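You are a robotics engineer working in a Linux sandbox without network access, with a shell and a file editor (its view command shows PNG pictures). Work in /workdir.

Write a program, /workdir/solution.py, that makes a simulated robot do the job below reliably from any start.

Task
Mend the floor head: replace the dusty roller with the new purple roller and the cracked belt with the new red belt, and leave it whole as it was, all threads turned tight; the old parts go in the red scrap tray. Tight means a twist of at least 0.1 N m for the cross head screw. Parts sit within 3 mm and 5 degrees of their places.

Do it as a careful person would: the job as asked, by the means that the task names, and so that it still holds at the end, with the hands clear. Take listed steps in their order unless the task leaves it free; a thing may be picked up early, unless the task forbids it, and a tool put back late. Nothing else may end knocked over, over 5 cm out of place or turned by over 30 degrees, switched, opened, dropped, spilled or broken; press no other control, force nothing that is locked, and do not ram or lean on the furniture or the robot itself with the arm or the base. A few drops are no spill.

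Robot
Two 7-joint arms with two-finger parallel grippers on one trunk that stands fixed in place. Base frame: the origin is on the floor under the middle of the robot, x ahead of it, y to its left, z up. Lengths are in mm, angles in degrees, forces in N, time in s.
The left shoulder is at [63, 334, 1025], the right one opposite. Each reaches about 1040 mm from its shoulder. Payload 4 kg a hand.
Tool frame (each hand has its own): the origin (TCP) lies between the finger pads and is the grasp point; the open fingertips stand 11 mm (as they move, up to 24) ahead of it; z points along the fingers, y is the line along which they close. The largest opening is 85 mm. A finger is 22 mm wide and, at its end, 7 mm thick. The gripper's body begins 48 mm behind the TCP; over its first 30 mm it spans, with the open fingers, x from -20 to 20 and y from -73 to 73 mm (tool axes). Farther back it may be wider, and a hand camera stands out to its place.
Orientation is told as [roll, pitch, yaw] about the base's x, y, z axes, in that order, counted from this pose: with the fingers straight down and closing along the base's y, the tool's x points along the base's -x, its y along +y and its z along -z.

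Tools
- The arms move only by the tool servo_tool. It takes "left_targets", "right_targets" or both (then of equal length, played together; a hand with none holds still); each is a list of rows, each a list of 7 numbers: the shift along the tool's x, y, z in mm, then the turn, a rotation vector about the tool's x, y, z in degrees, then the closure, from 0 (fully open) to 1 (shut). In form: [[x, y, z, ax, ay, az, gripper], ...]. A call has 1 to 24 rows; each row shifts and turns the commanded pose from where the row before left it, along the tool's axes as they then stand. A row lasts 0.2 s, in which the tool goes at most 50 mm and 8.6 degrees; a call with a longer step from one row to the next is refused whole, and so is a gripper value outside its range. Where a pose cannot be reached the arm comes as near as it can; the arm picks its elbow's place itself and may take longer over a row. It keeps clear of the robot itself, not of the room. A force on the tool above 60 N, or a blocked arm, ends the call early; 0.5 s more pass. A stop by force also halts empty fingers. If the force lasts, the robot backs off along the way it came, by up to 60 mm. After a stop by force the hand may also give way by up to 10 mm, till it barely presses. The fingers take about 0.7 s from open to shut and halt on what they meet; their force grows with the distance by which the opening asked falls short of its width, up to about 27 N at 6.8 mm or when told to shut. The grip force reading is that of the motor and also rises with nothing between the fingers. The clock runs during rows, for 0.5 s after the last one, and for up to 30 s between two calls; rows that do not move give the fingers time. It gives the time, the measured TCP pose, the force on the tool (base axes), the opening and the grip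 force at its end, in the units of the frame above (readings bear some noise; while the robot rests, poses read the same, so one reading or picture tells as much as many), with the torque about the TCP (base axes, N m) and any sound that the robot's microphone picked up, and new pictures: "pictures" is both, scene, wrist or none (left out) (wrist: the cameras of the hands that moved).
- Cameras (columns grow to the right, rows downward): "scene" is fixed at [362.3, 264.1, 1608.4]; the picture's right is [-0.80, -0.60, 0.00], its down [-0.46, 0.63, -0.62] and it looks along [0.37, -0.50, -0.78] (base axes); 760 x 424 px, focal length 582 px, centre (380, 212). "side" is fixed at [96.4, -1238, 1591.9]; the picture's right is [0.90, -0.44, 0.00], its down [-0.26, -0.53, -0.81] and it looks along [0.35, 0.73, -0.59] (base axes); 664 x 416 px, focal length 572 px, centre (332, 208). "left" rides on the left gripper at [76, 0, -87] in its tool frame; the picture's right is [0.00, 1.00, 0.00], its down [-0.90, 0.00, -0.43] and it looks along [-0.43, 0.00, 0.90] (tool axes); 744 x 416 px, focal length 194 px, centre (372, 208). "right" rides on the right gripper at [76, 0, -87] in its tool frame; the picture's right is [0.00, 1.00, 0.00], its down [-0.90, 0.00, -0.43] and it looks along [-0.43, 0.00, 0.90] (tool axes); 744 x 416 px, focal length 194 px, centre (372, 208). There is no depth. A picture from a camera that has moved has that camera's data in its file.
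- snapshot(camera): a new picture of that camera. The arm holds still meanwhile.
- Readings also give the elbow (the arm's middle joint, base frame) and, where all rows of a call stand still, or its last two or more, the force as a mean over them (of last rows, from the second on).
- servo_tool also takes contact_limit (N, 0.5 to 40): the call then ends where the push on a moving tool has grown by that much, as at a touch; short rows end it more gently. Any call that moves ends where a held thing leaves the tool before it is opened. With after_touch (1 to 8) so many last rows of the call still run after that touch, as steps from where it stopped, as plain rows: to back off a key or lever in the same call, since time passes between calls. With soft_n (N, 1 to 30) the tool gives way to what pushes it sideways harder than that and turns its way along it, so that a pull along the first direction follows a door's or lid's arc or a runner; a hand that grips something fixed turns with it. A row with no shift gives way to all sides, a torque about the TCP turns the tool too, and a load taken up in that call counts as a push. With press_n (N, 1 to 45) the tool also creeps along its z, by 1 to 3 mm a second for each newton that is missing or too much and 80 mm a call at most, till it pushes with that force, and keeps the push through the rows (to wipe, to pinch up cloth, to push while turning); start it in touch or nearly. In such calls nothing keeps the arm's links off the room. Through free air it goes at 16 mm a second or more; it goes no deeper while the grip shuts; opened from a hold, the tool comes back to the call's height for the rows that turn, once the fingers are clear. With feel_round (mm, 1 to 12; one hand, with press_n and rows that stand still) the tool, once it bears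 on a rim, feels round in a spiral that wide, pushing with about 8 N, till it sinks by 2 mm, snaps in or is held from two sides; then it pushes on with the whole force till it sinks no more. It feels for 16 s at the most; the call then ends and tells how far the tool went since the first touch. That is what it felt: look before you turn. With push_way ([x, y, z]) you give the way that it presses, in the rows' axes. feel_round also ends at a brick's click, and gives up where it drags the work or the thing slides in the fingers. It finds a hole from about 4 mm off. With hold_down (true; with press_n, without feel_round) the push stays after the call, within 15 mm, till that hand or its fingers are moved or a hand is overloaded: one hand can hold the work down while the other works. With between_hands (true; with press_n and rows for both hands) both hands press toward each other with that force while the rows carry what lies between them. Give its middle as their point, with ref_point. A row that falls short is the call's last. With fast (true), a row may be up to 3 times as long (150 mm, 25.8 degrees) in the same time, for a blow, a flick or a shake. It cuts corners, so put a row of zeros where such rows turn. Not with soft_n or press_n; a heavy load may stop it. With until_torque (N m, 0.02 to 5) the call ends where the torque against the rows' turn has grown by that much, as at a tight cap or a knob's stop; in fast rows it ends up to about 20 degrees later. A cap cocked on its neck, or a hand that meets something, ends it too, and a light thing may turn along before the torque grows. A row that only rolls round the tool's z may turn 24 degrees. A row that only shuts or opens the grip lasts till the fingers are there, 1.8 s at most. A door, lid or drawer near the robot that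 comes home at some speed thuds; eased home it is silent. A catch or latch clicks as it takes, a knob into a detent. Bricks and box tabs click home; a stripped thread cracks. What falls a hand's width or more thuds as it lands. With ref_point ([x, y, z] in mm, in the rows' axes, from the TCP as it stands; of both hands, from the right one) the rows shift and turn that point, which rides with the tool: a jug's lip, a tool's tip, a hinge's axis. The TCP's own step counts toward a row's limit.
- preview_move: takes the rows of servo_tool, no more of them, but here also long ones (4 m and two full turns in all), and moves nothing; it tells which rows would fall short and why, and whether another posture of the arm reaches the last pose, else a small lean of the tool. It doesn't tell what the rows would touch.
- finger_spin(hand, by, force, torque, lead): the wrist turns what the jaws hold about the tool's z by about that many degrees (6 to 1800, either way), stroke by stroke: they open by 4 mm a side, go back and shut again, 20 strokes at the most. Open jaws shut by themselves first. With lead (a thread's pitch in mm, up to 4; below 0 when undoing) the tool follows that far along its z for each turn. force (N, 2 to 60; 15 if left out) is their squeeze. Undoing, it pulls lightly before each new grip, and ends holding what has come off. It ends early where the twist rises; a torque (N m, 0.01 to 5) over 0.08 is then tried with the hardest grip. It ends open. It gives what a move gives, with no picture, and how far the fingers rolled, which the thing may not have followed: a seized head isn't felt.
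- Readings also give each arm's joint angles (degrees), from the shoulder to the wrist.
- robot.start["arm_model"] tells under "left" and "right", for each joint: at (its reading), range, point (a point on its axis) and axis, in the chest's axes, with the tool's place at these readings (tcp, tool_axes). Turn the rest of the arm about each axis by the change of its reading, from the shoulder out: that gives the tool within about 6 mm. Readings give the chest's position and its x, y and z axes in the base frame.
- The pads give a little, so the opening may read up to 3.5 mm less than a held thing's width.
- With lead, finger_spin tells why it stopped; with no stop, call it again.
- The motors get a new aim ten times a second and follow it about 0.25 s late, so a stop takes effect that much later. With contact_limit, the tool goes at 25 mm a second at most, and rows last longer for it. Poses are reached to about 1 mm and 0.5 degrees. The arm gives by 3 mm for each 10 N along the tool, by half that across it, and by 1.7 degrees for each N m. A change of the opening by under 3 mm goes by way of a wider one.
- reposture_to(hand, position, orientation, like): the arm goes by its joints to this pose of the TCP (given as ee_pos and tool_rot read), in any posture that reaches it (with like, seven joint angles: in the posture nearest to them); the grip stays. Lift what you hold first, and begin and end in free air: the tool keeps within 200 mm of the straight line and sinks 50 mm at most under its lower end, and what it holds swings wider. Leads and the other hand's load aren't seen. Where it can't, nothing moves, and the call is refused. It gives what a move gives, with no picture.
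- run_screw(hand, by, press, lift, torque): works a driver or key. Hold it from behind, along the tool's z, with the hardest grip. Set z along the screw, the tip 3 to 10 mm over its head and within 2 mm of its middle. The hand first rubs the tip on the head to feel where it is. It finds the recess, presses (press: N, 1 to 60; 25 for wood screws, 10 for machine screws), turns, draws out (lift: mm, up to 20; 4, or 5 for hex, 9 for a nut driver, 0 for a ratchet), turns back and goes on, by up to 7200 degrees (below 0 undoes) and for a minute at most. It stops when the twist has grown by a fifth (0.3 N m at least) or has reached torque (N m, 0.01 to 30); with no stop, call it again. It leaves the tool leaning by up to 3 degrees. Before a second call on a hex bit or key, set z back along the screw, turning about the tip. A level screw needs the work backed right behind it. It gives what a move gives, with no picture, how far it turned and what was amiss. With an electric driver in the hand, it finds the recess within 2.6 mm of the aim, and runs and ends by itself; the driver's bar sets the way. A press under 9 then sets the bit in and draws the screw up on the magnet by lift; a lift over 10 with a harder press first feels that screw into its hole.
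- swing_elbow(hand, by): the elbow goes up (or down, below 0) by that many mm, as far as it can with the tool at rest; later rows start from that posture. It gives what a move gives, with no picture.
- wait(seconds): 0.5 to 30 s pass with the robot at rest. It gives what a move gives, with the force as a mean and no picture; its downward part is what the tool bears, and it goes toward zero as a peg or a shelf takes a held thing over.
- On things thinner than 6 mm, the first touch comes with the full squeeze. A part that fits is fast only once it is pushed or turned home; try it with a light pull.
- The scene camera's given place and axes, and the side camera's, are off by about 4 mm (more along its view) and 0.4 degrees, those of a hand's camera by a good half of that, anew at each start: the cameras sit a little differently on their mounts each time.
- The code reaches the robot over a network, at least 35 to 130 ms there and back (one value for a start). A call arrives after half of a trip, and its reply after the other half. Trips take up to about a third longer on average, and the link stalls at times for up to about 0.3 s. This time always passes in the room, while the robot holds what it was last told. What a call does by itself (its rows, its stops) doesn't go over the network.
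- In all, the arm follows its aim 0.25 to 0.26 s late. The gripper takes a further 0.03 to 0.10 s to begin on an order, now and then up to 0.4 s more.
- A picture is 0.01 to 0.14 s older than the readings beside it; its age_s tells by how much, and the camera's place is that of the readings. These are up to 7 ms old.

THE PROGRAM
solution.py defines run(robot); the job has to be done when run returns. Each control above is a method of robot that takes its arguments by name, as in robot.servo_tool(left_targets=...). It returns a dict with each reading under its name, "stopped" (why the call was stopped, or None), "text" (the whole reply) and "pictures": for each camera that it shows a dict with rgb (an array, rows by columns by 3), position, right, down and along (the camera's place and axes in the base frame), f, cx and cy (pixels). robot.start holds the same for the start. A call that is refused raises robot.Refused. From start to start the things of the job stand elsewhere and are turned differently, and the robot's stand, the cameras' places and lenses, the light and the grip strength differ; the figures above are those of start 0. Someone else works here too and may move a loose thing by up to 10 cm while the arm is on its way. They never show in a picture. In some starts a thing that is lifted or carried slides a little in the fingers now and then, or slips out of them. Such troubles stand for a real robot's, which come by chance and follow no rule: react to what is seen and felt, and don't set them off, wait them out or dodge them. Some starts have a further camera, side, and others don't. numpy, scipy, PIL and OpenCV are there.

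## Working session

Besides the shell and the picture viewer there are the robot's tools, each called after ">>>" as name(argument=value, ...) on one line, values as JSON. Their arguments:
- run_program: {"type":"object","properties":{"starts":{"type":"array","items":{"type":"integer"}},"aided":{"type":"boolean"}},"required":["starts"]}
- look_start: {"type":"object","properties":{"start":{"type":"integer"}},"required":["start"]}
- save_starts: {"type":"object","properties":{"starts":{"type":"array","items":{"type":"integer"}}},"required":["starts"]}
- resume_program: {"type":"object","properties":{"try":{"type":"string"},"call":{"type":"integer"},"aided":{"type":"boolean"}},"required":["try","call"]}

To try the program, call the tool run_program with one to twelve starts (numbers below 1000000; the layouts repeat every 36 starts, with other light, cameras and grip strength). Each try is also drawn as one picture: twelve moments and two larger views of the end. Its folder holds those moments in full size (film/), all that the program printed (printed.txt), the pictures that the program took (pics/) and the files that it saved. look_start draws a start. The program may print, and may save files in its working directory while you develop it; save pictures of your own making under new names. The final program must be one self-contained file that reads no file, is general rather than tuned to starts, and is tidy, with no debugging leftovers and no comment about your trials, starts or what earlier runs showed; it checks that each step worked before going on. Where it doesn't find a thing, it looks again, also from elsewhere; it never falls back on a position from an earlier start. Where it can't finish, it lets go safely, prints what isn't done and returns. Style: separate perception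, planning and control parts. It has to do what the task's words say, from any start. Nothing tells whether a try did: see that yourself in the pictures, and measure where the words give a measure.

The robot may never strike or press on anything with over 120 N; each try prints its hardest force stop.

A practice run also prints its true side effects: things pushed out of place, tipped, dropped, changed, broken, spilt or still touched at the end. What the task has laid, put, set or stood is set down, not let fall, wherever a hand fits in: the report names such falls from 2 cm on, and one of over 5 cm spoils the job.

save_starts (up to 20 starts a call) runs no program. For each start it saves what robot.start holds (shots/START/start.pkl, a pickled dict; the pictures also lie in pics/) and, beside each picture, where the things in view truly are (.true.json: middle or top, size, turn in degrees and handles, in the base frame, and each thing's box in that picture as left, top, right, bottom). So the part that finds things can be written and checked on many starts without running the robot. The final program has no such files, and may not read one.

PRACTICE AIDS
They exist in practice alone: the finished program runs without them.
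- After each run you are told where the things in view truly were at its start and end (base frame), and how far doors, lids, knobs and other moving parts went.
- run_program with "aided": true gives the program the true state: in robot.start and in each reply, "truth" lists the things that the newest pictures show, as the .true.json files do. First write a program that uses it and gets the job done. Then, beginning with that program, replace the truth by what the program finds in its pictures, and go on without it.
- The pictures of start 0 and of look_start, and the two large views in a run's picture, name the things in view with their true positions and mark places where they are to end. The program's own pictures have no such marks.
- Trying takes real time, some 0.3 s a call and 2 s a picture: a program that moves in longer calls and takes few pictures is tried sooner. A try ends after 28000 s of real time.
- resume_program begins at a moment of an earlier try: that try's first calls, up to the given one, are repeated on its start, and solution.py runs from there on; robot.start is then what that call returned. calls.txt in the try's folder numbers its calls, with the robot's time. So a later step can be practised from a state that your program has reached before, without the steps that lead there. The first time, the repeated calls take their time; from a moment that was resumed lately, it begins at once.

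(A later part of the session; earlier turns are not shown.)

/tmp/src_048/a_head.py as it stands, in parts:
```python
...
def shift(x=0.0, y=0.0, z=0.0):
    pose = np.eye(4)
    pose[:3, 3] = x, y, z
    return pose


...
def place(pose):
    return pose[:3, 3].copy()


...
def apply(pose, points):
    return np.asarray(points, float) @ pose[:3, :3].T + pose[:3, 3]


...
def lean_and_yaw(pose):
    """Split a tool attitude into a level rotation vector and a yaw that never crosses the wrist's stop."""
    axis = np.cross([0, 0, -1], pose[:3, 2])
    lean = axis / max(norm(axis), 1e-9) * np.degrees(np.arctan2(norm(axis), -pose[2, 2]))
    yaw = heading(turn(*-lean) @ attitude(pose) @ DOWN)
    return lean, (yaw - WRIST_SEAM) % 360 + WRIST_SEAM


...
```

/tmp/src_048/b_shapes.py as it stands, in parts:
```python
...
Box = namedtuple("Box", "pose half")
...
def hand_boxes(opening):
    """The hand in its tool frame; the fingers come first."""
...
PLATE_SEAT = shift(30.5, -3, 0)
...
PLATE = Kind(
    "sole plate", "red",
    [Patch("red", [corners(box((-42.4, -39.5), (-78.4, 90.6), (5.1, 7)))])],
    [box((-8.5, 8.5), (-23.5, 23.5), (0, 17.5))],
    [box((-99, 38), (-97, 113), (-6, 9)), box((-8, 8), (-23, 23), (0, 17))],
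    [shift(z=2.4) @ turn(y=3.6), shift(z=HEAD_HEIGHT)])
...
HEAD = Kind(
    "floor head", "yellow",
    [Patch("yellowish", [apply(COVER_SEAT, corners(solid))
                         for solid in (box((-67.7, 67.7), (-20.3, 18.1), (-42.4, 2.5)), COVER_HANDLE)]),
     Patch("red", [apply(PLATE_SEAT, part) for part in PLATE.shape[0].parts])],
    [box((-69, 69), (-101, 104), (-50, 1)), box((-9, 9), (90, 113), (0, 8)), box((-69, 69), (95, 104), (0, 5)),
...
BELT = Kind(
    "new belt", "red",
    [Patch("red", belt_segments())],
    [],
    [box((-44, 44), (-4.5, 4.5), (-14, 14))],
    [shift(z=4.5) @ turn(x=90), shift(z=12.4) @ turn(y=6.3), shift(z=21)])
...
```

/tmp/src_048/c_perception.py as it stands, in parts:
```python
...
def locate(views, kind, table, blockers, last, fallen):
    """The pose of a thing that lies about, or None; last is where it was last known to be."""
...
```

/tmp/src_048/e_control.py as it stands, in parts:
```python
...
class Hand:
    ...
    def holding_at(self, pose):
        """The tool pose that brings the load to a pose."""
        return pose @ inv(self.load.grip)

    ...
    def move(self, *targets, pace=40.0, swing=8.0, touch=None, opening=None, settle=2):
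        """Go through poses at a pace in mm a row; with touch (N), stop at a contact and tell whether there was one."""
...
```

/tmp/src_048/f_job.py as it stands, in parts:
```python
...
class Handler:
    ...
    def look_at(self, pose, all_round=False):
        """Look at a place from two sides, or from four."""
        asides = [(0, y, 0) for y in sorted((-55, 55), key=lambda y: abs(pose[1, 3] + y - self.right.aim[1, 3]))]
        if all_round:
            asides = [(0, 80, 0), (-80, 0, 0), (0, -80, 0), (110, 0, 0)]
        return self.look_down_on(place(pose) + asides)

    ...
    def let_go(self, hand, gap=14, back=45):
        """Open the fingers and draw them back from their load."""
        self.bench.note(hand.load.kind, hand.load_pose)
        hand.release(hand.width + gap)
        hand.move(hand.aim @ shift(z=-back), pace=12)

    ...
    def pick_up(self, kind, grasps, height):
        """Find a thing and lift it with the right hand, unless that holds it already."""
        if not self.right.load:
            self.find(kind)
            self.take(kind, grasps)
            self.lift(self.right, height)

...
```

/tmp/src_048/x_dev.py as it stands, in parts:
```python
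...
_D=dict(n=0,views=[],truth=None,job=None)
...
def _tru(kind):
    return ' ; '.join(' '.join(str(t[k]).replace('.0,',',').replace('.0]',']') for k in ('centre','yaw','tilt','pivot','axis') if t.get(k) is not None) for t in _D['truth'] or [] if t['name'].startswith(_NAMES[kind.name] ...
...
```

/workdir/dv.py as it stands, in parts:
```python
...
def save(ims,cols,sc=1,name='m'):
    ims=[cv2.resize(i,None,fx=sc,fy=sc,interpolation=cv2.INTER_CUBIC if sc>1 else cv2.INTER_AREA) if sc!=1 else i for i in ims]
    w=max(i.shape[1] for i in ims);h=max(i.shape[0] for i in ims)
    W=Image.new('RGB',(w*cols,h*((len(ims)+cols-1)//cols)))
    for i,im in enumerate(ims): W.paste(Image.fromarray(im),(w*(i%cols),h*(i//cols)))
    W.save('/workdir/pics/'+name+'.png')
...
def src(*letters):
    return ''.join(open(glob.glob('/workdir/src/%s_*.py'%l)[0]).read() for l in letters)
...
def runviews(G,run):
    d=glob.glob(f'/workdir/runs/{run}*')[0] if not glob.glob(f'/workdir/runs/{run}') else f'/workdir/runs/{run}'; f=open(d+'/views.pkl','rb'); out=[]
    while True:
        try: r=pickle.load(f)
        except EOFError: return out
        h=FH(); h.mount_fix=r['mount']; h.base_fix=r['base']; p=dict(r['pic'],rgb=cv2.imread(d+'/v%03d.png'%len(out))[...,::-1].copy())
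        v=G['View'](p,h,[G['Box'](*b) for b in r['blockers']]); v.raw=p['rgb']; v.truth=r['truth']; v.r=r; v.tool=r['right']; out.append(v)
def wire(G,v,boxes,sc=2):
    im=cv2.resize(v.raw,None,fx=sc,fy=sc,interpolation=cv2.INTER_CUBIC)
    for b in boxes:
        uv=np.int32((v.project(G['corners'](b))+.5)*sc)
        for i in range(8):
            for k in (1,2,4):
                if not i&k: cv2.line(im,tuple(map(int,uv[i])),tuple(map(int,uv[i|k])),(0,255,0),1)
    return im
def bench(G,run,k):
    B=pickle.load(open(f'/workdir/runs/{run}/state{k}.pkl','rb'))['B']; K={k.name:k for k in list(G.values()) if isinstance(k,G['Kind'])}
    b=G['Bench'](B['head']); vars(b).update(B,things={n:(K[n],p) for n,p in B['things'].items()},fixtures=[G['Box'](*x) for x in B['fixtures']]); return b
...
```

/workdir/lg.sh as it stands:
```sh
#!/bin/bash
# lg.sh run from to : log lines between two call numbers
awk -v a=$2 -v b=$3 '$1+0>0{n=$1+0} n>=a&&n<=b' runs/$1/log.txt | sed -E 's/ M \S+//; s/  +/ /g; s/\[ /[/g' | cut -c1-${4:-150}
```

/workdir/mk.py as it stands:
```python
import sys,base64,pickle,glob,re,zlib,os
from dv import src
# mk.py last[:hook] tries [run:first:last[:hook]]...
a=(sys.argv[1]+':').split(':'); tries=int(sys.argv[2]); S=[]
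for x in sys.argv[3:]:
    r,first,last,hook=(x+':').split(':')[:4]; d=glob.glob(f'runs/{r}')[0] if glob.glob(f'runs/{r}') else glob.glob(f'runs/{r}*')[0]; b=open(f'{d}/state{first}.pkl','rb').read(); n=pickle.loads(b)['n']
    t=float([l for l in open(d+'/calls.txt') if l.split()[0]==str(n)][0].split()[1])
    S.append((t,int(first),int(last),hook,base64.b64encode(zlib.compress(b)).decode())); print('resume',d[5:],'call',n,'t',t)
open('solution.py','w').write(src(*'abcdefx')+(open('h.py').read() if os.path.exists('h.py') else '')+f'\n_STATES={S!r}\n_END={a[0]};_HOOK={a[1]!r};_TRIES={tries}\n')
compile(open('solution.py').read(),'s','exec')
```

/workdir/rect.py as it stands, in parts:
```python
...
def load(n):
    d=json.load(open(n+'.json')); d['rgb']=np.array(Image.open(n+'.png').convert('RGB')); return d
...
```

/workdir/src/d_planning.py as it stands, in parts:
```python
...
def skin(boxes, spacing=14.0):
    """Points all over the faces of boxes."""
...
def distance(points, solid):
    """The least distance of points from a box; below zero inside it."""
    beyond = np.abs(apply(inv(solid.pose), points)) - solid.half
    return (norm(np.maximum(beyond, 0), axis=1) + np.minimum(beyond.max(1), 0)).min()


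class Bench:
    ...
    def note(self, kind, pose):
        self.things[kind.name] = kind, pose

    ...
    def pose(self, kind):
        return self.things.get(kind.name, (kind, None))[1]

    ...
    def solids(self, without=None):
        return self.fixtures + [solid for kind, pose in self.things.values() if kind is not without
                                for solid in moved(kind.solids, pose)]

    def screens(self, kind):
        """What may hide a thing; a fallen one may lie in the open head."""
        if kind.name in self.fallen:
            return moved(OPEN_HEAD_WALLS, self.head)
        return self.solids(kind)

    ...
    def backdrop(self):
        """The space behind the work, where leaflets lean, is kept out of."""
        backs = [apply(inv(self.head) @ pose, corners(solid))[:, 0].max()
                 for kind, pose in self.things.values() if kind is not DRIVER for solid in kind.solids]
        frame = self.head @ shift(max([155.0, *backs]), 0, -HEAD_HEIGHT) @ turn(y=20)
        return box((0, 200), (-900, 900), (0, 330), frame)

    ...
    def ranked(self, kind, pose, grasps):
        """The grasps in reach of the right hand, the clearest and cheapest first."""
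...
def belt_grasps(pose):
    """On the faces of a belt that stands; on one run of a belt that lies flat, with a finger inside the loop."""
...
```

View /workdir/pics/m.png

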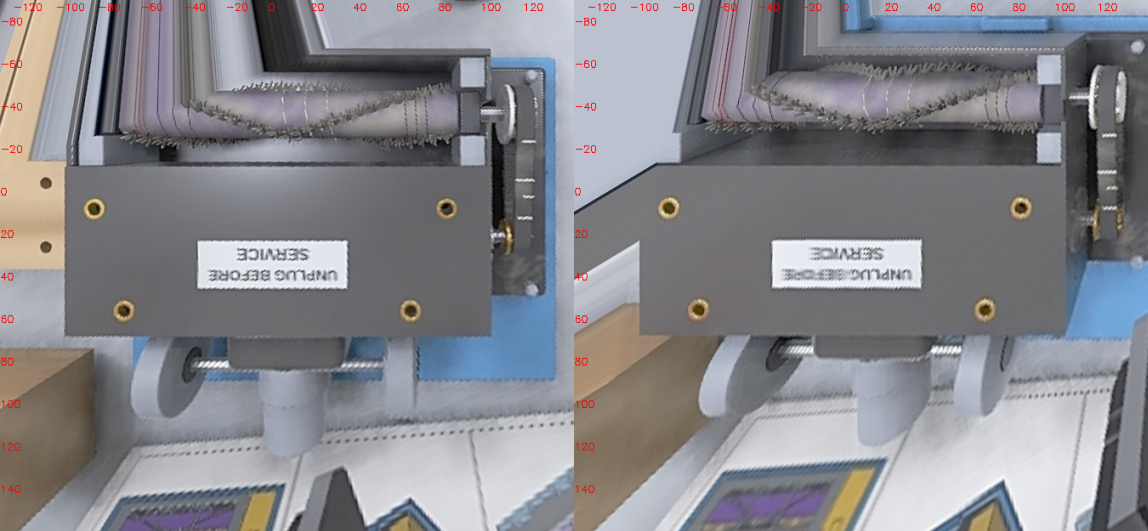

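```bash
cd /workdir; ./lg.sh 049_start41 186 188 120;  ./lg.sh 049_start41 217 218 120; grep "SPOT dusty" runs/049_start41/log.txt runs/049_start60/log.txt | cut -c26-150; ./lg.sh 049_start60 195 196 120; for s in 39 45 49 52; do sed -n '/STEP 6/,/STEP 7/p' runs/049_start$s/log.txt | grep -m1 " l 2 " | sed 's/ F.* w/ w/'; done; echo; ./lg.sh 049_start52 233 240 120 | grep -v VIEW; for n in 256 275 294; do ./lg.sh 049_start52 $((n-1)) $((n-1)) 120; done; echo; sed -n '/STEP 12/,$p' runs/049_start49/log.txt | grep "TIP\|touch" | sed -E 's/ M \S+//; s/  +/ /g' | cut -c1-110 | head -8; grep -m1 -A9 "SPOT screwdriver" <(sed -n '/STEP 1 /,$p' runs/049_start49/log.txt) | sed -E 's/ M \S+//; s/  +/ /g' | cut -c1-130 | sed -n '1p;7,9p'
```

```text
186 r 4 644.7,-323.6,859.5 -0.2,-14,90.2 F -0.2,0,-0.3 w 50.0 
187 r 17 c 645.5,-309.3,802.8 -0.1,-14,90.2 F 1.1,0,4.6 w 50.2 
188 r 2 647,-309.6,807.2 -0.8,-14,90.4 F -1.2,0.1,11.2 w 0.0 
SETBACK the fingers missed the dusty roller
217 r 17 c 644.6,-308.8,802.6 0,-14,90.2 F -1.3,-0.9,4 w 50.5 
218 r 2 647.1,-308.9,808.9 -0.3,-13.9,90.3 F -1.1,-0.8,13.5 w 0.0 
SETBACK the fingers missed the dusty roller
195 r 18 c 646.3,-258.5,802.7 0,-13.9,90.5 F -0.5,-0.6,3.1 w 50.5 
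196 r 2 646.7,-258.4,803.9 0,-13.8,90.5 F -0.8,-0.1,7 w 27.4 
SETBACK the fingers missed the dusty roller
219 l 2  647.7,-142.1,772.3   0.3,35.2,90.2 w 30.9 
184 l 2  646.8,-141.5,772.2   0,34.7,90.3 w 31.1 
197 l 2  647.4,-189.5,771.7   0,34.8,90.1 w 30.8 
184 l 2  646.4,-143.8,776.3   -0.1,35.5,89.9 w 30.6 

233 r 5 783.2,-360,881.6 -4.4,-12.2,20.6 F -0.8,0.5,-0.4 w 85.3 
SPOT new belt [826.6 -327.1 725.7] [66.9 -81.8 -76.7] | T [827, -327, 724] 52.0 90
236 r 1 783.3,-359.7,881.3 -4.4,-12.2,20.6 F -0.3,0.2,-1 w 9.3 
237 r 11 804.6,-336.4,815.3 -4.7,-0.6,83.3 F -1.2,0.7,0 w 9.3 
239 r 8 c 810.6,-335.9,791.1 -4.7,-0.6,83.2 F 0.5,1.1,0.2 w 9.3 row 8: touch
240 r 1 810.5,-335.8,792.3 -4.7,-0.6,83.2 F 0,0,0.3 w 9.3 
SETBACK something is in the way of the new belt
255 r 8 c 808.7,-336.6,794.5 5.2,0.7,-96.2 F 1.9,0.6,-0.4 w 9.5 row 6: touch
274 r 7 c 830.1,-346.6,754.5 6,11.9,-107.2 F 2.1,0.9,0.5 w 7.8 row 6: touch
293 r 7 c 831.4,-343.8,752.7 5.2,11.4,-107.6 F 0.5,-0.3,1.7 w 8.8 row 7: touch

TIP [ 622.1 -145.5 802.3] [0.2 0.4 0.2] | T [623, -196, 852] [622, -196, 803] [0.02, 0, 1]
470 r 19 c 822.8,-508.5,883.8 -1.4,-56.9,1.1 F -0.8,1.3,-1 w 41.9 row 15: touch
TIP [ 622.4 -145.7 801.6] [-0.5 0.5 0. ] | T [623, -196, 851] [622, -196, 802] [0.02, 0.01, 1]
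477 r 19 c 823.5,-507.9,923.8 -0.8,-57.6,0.5 F -1.1,-1.2,-4.8 w 41.9 row 4: touch
TIP [ 622.2 -144.7 802.4] [0.1 0.2 0.3] | T [623, -195, 852] [622, -195, 803] [0.02, 0, 1]
484 r 19 c 821,-509.7,876.7 -0.6,-58.1,0.4 F -0.2,2,0.3 w 41.9 row 17: touch
TIP [ 624.5 -146.5 799. ] [-0.2 -0.3 0.1] | T [625, -197, 848] [625, -197, 799] [0, 0.01, 1]
491 r 19 c 822.1,-508.4,919.7 -0.8,-57.6,0.7 F -0.9,-1.7,-3.8 w 41.9 row 6: touch
SPOT screwdriver [ 827.7 -509.6 726.3] [-0. 0. -0.] | T [829, -510, 879] -90.0 0 ; [828, -510, 775] [828, -510, 726] [0.01, 0, 1]
41 r 7 c 823.1,-508.1,865.2 -0.1,-55.1,0.1 F 0.2,0,-1.2 w 70.4 
42 r 2 823,-508.6,865.9 -0.4,-55.2,0.2 F 1.1,-0.2,-0.4 w 42.5 
43 r 24 c 823.2,-508.5,955.2 0.2,-55.2,-0.3 F -0.9,0.1,-2.3 w 42.5 
```

```bash
cd /workdir; ./lg.sh 049_start41 183 185 120;  ./lg.sh 049_start41 213 215 120; ./lg.sh 049_start41 243 248 120; echo; ./lg.sh 049_start60 191 193 120; echo; ./lg.sh 049_start52 183 188 120; echo; ./lg.sh 049_start45 183 188 120
```

```text
183 l 18 c 642.7,-195,774.1 0.2,35.2,89.7 F 0.4,0,-0.5 w 42.5 
184 l 2 646.2,-194.1,774.8 -0.3,35.3,89.7 F 5.4,-1.7,0.2 w 30.9 
185 l 20 c 646.5,-194.7,783 0.4,34.2,90.2 F 3.1,-2.2,-2.6 w 30.9 row 15 (left hand): touch
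213 l 18 c 645.3,-194.5,773.6 0.3,34.2,90.1 F -0.8,-0.1,0.8 w 42.1 
214 l 2 646.4,-194.1,773.8 0.1,34.3,90.1 F 1.3,-0.4,0.5 w 30.8 
215 l 20 c 646.6,-195.1,788.7 1.3,32.8,90.7 F 3,-0.6,-1.1 w 30.8 row 20 (left hand): the arm was blocked (hand on someth
243 l 18 c 646.2,-192.5,773.4 -0.1,35.1,90 F 0.2,0.8,1 w 42.1 
244 l 2 646.5,-192.4,773.6 -0.2,35.1,90 F 1,-0.4,-0.1 w 30.7 
245 l 20 c 645.2,-197,824.3 0.1,35.1,90.2 F 0.2,0.6,-0.1 w 30.7 
246 r 4 643.7,-323.9,859 0.1,-14.3,90.1 F -0.7,-0.9,0.3 w 50.5 
247 r 17 c 644.4,-308.6,803.1 0,-14.2,90.1 F -1.3,-1.1,4 w 50.5 
248 r 2 645.9,-309,804.1 -0.3,-14.1,90 F 2.1,-1,4.7 w 36.8 

191 l 18 c 644.9,-144.7,774.8 0.1,35.2,90 F -0.5,-1.2,0.5 w 42.2 
192 l 2 646.4,-144.3,775.2 -0.2,35.3,90 F 3.5,0.7,0.6 w 30.6 
193 l 20 c 646.5,-145.1,791.9 0.2,33.9,90.1 F 2.6,-1.8,-2 w 30.6 row 19 (left hand): touch

183 l 18 c 645.2,-144.2,775.8 0.1,35.4,89.9 F 0.5,0.5,-0.1 w 42.2 
184 l 2 646.4,-143.8,776.3 -0.1,35.5,89.9 F 1.2,-0.2,0.6 w 30.6 
185 l 20 c 644.6,-148,827.7 -0.1,35.3,90 F 0.7,0.2,-0.3 w 30.6 
186 r 4 642.7,-273.8,859.2 0.1,-14.1,89.8 F 0.2,-0.2,-0.2 w 50.1 
187 r 17 c 646.3,-258.8,803.1 0,-14.1,89.8 F -0.9,-0.8,1.9 w 50.1 
188 r 2 645.9,-258.8,804.3 0,-14.1,89.9 F -1.4,-0.4,5.5 w 37.3 

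183 l 18 c 646.8,-141.6,772.1 0,34.7,90.3 F 0.6,0.7,0 w 42.4 
184 l 2 646.8,-141.5,772.2 0,34.7,90.3 F -0.3,0.8,0.4 w 31.1 
185 l 20 c 646.9,-146,823 0,34.6,90.2 F -0.5,0.4,-0.9 w 31.1 
186 r 4 646.1,-273.3,858.6 0.2,-14,90 F 1.3,-0.8,0.5 w 50.3 
187 r 17 c 647.1,-258.9,802.7 0.1,-13.9,90 F -1.2,0.1,3 w 50.3 
188 r 2 647.2,-258.7,803.7 -0.2,-13.9,90.1 F -0.4,-1.4,5.5 w 36.9 
```

```bash
cd /workdir; ./lg.sh 049_start52 271 273 100; python - <<'E'
from dv import *
import re
G={}; exec(src(*'abcd'),G); globals().update({k:v for k,v in G.items() if k not in('plan','bench')})
V=runviews(G,'049_start52'); b=bench(G,'049_start52',8)
L=open('runs/049_start52/log.txt').read()
ids={int(a):int(c) for a,c in re.findall(r'(\d+) VIEW (\d+)',L)}
P=locate([V[ids[232]],V[ids[234]]],BELT,b.table,b.screens(BELT),b.pose(BELT),False); b.note(BELT,P)
for g in b.ranked(BELT,P,belt_grasps(P))[:8]:
    T=P@g.tool; pts=np.concatenate([apply(T@shift(z=-k),skin(hand_boxes(g.opening))) for k in (0,30,60)])
    print(place(T),apply(g.tool,(0,0,24))[0].round(),*[np.round(x) for x in lean_and_yaw(T)],np.array([distance(pts,s) for s in b.solids(BELT)+[b.backdrop()]]).round().astype(int).tolist())
save([V[ids[234]].raw[60:330,200:560],V[ids[272]].raw[60:330,200:560]],2,1.6)
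E
```

```text
271 VIEW 54 right
272 r 8 c 823.5,-351.8,786.5 6.1,11.8,-107.2 F -0.4,-0.2,-0.2 w 8.5 
273 r 5 c 826.8,-349.3,770.9 6.2,11.8,-107.2 F -0.4,-0.5,0.4 w 8.5 
[ 812.99 -336.67  740.63] 12.0 [ 0. -5.  0.] 83.0 [6, 132, -7, 73, -6, 23, 35, 112, 0, 23, 286, 392, 213, 242, 146, 151, 81, 8]
[ 812.99 -336.67  740.63] 12.0 [ 0. -5.  0.] 263.0 [6, 103, -7, 46, -6, 23, 36, 142, 38, 59, 250, 356, 177, 207, 180, 186, 81, 8]
[ 813.43 -331.82  742.23] 3.0 [10. -6.  0.] 264.0 [5, 118, -7, 67, -6, 22, 24, 128, 13, 48, 266, 369, 193, 220, 168, 174, 80, 10]
[ 812.39 -340.81  742.12] 12.0 [10. -6.  0.] 264.0 [4, 124, -7, 71, 0, 31, 21, 121, 4, 40, 274, 377, 201, 228, 161, 166, 79, 11]
[ 808.46 -344.32  742.27] 12.0 [ 19. -17.   0.] 82.0 [-6, 159, -6, 110, 2, 35, 1, 64, -5, 23, 321, 422, 249, 272, 98, 108, 63, 21]
[ 808.46 -344.32  742.27] 12.0 [ 19. -17.   0.] 262.0 [-6, 134, -6, 88, 2, 35, 8, 100, -1, 35, 290, 389, 218, 240, 135, 146, 63, 21]
[ 814.17 -324.85  743.08] -8.0 [20. -7.  0.] 264.0 [2, 133, -7, 84, -8, 17, 11, 118, -7, 38, 281, 383, 209, 234, 160, 165, 79, 9]
[ 808.98 -340.36  741.54] 12.0 [  9. -16.   0.] 83.0 [-5, 141, -7, 89, -4, 26, 18, 86, -4, 24, 300, 402, 228, 252, 116, 128, 65, 21]Traceback (most recent call last):
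  File "<stdin>", line 11, in <module>
KeyError: 272
```

View /workdir/pics/m.png

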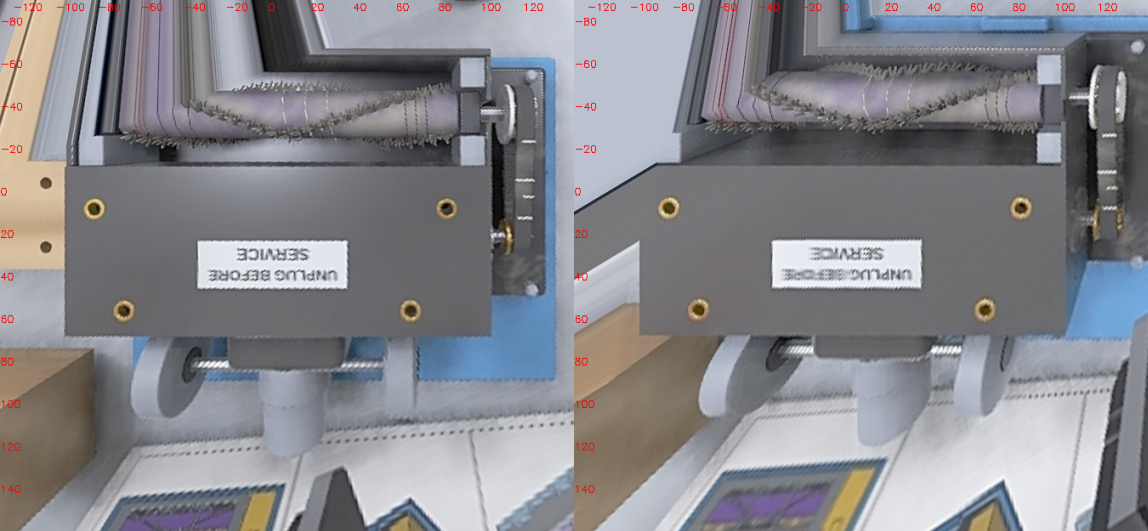

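```bash
cd /workdir; cat > t15.py <<'E'
from dv import *
import re
G={}; exec(src(*'abcd'),G); globals().update({k:v for k,v in G.items() if k not in('plan','bench')})
V=runviews(G,'049_start52'); b=bench(G,'049_start52',8)
L=open('runs/049_start52/log.txt').read()
ids={int(a):int(c) for a,c in re.findall(r'(\d+) VIEW (\d+)',L)}
P=locate([V[ids[232]],V[ids[234]]],BELT,b.table,b.screens(BELT),b.pose(BELT),False); b.note(BELT,P); n=0
for g in b.ranked(BELT,P,belt_grasps(P)):
    T=P@g.tool; pts=np.concatenate([apply(T@shift(z=-k),skin(hand_boxes(g.opening))) for k in (0,30,60)])
    d=np.array([distance(pts,s) for s in b.solids(BELT)+[b.backdrop()]]).round()
    if d[:-1].min()>-2 and n<6: n+=1; print(place(T),apply(g.tool,(0,0,24))[0].round(),*[np.round(x) for x in lean_and_yaw(T)],d[:-1].min(),d[-1])
W=[Box(b.head@s.pose,s.half) for s in HEAD.solids[2:]]
save([wire(G,V[ids[234]],W,2)[120:600,500:1050],wire(G,V[54],W,2)[120:600,400:950]],2,1)
E
python t15.py
```

```text
(no output)
```

View /workdir/pics/m.png

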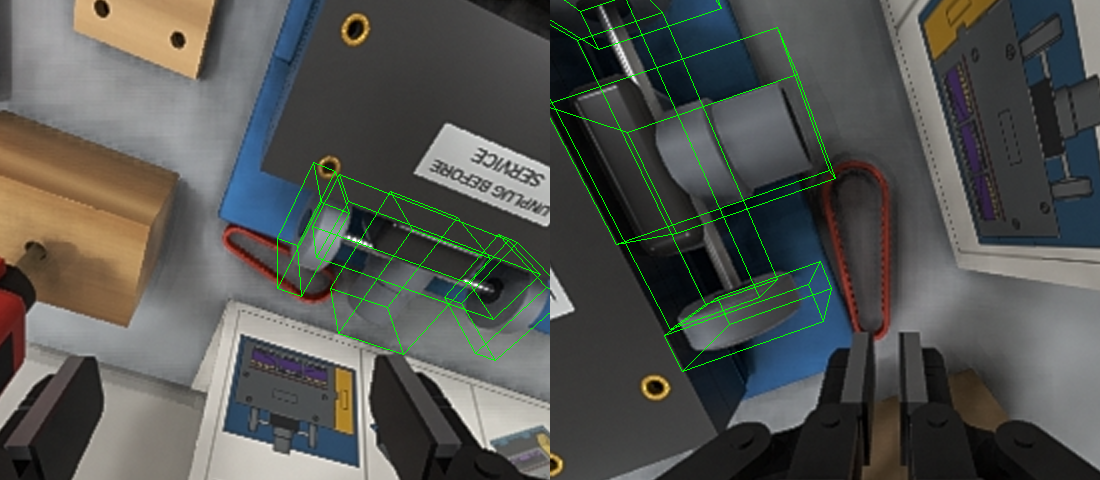

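```bash
cd /workdir; cat > h.py <<'E'

def tip(job,S):
    def go():
        h=job.right; H=job.bench.head
        for k,s in enumerate((64,69,73,77,81,85)):
            job.pick_up(PLATE,plate_grasps,11 if k==0 else 6)
            T=lambda x,y,z:h.holding_at(H@shift(x,y,z)@PLATE_SEAT)
            z=(inv(H)@h.load_pose)[2,3]
            if k==0: h.move(T(10,-18,z),touch=4,settle=0)
            h.move(T(s,-18,z),touch=4); h.move(T(s,-18,z-12),pace=2,touch=2); job.let_go(h)
            job.look_at(job.bench.pose(PLATE))
            note('EXP',s,_tru(PLATE),[(t['centre'],t['tilt']) for t in _D['truth'] if t['name']=='cross head screw'])
            if [t for t in _D['truth'] if 'sole' in t['name']][0]['tilt']>6: break
    return [('x',go)]*5
E
python mk.py 14 1 049_start41:3:4:tip
```

```text
resume 049_start41 call 96 t 199.1
```

>>> resume_program(try="049_start41", call=96, aided=true)

```text
start 41: the program ran to its end; ended at 272 s after 51 calls; force stops 0; side effects: none; picture: runs/052_start41/film.png
truly, at the start (base frame, mm): purple roller middle [552.0, -298.0, 743.0], turned -90.0 degrees; red belt middle [584.0, -485.0, 741.0], turned -90.0 degrees; yellow belt cover middle [685.0, -196.0, 767.0], turned -90.0 degrees; grey sole plate middle [685.0, -313.0, 786.0], turned -90.0 degrees; cross head screw middle [693.0, -238.0, 781.0], turned -90.0 degrees; cross head screw middle [741.0, -255.0, 781.0], turned -90.0 degrees; dusty roller middle [647.0, -303.0, 760.0], turned -90.0 degrees; scrap top [658.0, -620.0, 724.0], turned -90.0 degrees; electric cross screwdriver middle [829.0, -510.0, 879.0], turned -90.0 degrees
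truly, at the end (base frame, mm): purple roller middle [552.0, -298.0, 743.0], turned -90.0 degrees; red belt middle [584.0, -485.0, 741.0], turned -90.0 degrees; yellow belt cover middle [685.0, -196.0, 767.0], turned -90.0 degrees; grey sole plate middle [753.0, -329.0, 792.0], turned -90.0 degrees; cross head screw middle [761.0, -254.0, 788.0], turned 90.0 degrees; cross head screw middle [762.0, -420.0, 787.0], turned 114.0 degrees; cross head screw middle [810.0, -271.0, 788.0], turned 67.0 degrees; cross head screw middle [810.0, -406.0, 788.0], turned -57.0 degrees; dusty roller middle [647.0, -303.0, 760.0], turned -90.0 degrees; cracked belt middle [676.0, -199.0, 760.0], turned -90.0 degrees; scrap top [658.0, -620.0, 724.0], turned -90.0 degrees; leaflet middle [893.0, -215.0, 868.0], turned -85.0 degrees; electric cross screwdriver middle [829.0, -509.0, 879.0], turned -90.0 degrees; way bar (green end pushed in: it drives in; red: o middle [834.0, -509.0, 828.0], slid to -5.0 (shut -5.0, open 5.0); electric cross screwdriver shaft middle [828.0, -510.0, 775.0], turned to 12150.3 degrees (shut 0.0, open 360.0); blue mailer right inner wall middle [560.0, 331.0, 721.0], turned to 0.0 degrees (shut 90.0, open 0.0)
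truly, parts that move: way bar (green end pushed in: it drives in; red: o slides from -5 (shut) to 5 (open) mm: -5 at the start, -5 to -5 on the way, -5 at the end; electric cross screwdriver shaft turns from 0 (shut) to 360 (open) degrees: 12150.3 at the start, 12150.3 to 12150.3 on the way, 12150.3 at the end; blue mailer right inner wall turns from 90 (shut) to 0 (open) degrees: 0 at the start, 0 to 0 on the way, 0 at the end; blue mailer right front ear turns from 90 (shut) to 0 (open) degrees: -0 at the start, -0 to -0 on the way, -0 at the end
FAILED ['3:sole plate is out of reach']
```

```bash
cd /workdir; d=$(ls -d runs/* | tail -1); echo $d; grep "EXP\|CRASH\|SETB\|SPOT" $d/log.txt | tr -s ' ' | sed 's/\.0//g'; ./lg.sh ${d#runs/} 108 116 120
```

```text
runs/052_start41
SPOT sole plate [ 683.7 -313.2 785.8] [-0. 0. 0.1] | T [685, -313, 786] -90 0
EXP 64 [749, -331, 792] -90 1 [([758, -256, 787], 1), ([758, -422, 787], 1), ([806, -273, 788], 1), ([806, -408, 788], 1)]
SPOT sole plate [ 748.7 -332.6 785.8] [-0. -0. -0.1] | T [749, -331, 792] -90 1
EXP 69 [753, -329, 792] -90 1 [([761, -254, 788], 9), ([762, -420, 787], 1), ([810, -271, 788], 1), ([810, -406, 788], 1)]
SPOT sole plate [ 753.2 -330.2 785.8] [-0. -0. -0.1] | T [753, -329, 792] -90 1
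SETBACK the sole plate is out of reach
108 r 7 c 714.1,-321.4,809.1 -0.3,0,89.7 F 0.2,0.3,0.6 w 32.2 
109 r 2 714.3,-321.4,809.3 -0.3,0,89.8 F 1.6,-0.5,1 w 16.0 
110 r 5 c 714.9,-322,820.1 -0.3,0,89.7 F 0.2,1.4,-1.2 w 16.0 
111 r 1 c 723.7,-339.6,820 -0.3,0,89.7 F -0.8,-0.2,-1.9 w 16.0 
112 r 4 c 778.7,-339.4,821.1 -0.3,0,89.7 F -0.2,-0.6,-0.8 w 16.0 
113 r 8 c 778.8,-339.6,815.3 -0.3,0,89.7 F -0.2,0,0 w 16.0 row 5: touch
114 r 1 778.8,-339.6,815.2 -0.3,0,89.7 F -0.1,0.3,-0.6 w 30.4 
115 r 6 778.1,-339.5,859.7 -0.3,0,89.7 F 0.3,-1.3,-0.3 w 30.4 
116 r 12 782,-259.3,872.5 -3,-7.6,19.9 F 0.3,-0.1,0 w 30.4 
```

```bash
cd /workdir; python - <<'E'
import pickle,glob,numpy as np
np.set_printoptions(precision=1,suppress=True)
C=[];A=[]
for f in glob.glob('shots/*/start.pkl'):
    s=pickle.load(open(f,'rb')); C.append(s['chest position']); A.append(np.degrees(s['chest axes'][0][1]))
print(np.min(C,0),np.max(C,0),min(A),max(A))
m=s['arm_model']['right']
print({k:(np.round(v,1).tolist() if k in('tcp',) else '') for k,v in m.items()})
for j in m['joints']: print(j)
E
./lg.sh 052_start41 121 132 120 | grep -v VIEW; grep -h preview runs/04[79]*/log.txt | cut -c1-200 | head -3
```

```text
[  -0.1   -0.2 1024.6] [   0.2    0.3 1025.1] -0.02291831180523293 0.0
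{'at': '', 'range': '', 'point': '', 'axis': '', 'slides': '', 'tcp': [490.3, -508.5, 55.5], 'tool_axes': ''}
121 r 3 781.5,-368.8,872.6 -3,-7.7,19.9 F 0.2,0.2,-0.3 w 85.1 
123 r 5 781.6,-259,872.6 -3,-7.6,19.9 F 0.4,0.5,0.2 w 85.1 
SPOT sole plate [748.7 -332.6 785.8] [-0. -0. -0.1] | T [749, -331, 792] -90.0 1
126 r 1 781.6,-259,872.8 -3,-7.7,19.9 F -0.6,0.6,0.1 w 31.7 
127 r 12 778.3,-341.4,881.5 -0.5,0.1,89.7 F 0.9,0.4,1 w 31.7 
129 r 7 c 780.3,-340.6,855.7 -0.3,0,89.7 F 0.5,0.1,-1 w 31.7 
130 r 5 c 778.1,-340.3,837 -0.3,0,89.7 F -0.1,0.6,0.1 w 31.7 
131 r 7 c 778.9,-340.2,813.3 -0.3,0,89.7 F -0.4,-0.8,2 w 31.7 row 7: touch
132 r 1 778.9,-339.9,814 -0.3,0,89.7 F 0.1,1,0.8 w 31.7 
123 preview right hand would fall short: row 3, 4 (row 3: joint 7 at its end (1 is at the shoulder); short by 57.0 mm and 16.0 degrees; another posture of the arm reaches t
196 preview right hand would fall short: row 2, 3 (row 2: joint 7 at its end (1 is at the shoulder); short by 53.0 mm and 23.0 degrees; another posture of the arm reaches t
374 preview left hand would fall short: row 4, 5, 6 (row 4: joint 6 at its end (1 is at the shoulder); short by 66.0 mm and 20.0 degrees; no clear posture reaches the last Traceback (most recent call last):
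  File "<stdin>", line 9, in <module>
KeyError: 'joints'
```

```bash
cd /workdir; python - <<'E'
import pickle,numpy as np
from scipy.spatial.transform import Rotation as R
np.set_printoptions(precision=1,suppress=True,linewidth=200)
s=pickle.load(open('shots/0/start.pkl','rb')); m=s['arm_model']['right']
P=np.array(m['point']);A=np.array(m['axis']);print(m['range'],m['at']);print(P.tolist())
def meet(i,j):
    t=np.linalg.lstsq(np.c_[A[i],-A[j]],P[j]-P[i],rcond=None)[0]; return P[i]+t[0]*A[i],P[j]+t[1]*A[j]
S=meet(0,1);W=meet(4,5);print(S,W,meet(5,6))
for q in (-10,0,5,10,15,20,25): w=P[3]+R.from_rotvec(A[3]*np.radians(q-m['at'][3])).apply(W[1]-P[3]); print(q,round(np.linalg.norm(w-S[0]),1),end='; ')
E
grep -h "out of reach" runs/049_start45/log.txt | head -2 | cut -c1-300
```

```text
[[-175.0, 175.0], [-126.0, 126.0], [-175.0, 175.0], [2.0, 145.0], [-175.0, 175.0], [-117.0, 117.0], [-175.0, 175.0]] [12.41, 21.29, 51.71, 78.45, -16.56, 88.04, -142.13]
[[60.0, -330.0, -128.4], [61.2, -335.3, 0.0], [137.1, -325.1, 196.0], [215.4, -303.8, 390.2], [383.5, -426.9, 381.4], [467.2, -491.8, 377.8], [467.3, -491.7, 210.3]]
(array([  60., -330.,    0.]), array([  60., -330.,    0.])) (array([ 467.1, -491.9,  377.8]), array([ 467.1, -491.9,  377.8])) (array([ 467.3, -491.7,  377.8]), array([ 467.3, -491.7,  377.8]))
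-10 731.8; 0 735.2; 5 734.9; 10 733.2; 15 730.1; 20 725.7; 25 719.9; 379 r 6  576,178.7,872.3   -9.7,-7.1,53.8 F 0.1,0.2,0.4 M 0.02,0,0 w 85.4 right hand out of reach, approached as far as the arm can: row 4 (row 4: the arm would meet the other arm; short by 30.0 mm and 2.0 degrees)
381 r 12 c 575.9,178.7,874.2   -9.6,-7.2,53.8 F -0.4,-0.1,-0.5 M -0.01,0,0 w 85.4 right hand out of reach, approached as far as the arm can: row 1 (row 1: the arm would meet the other arm; short by 4.0 mm and 0.0 degrees)
```

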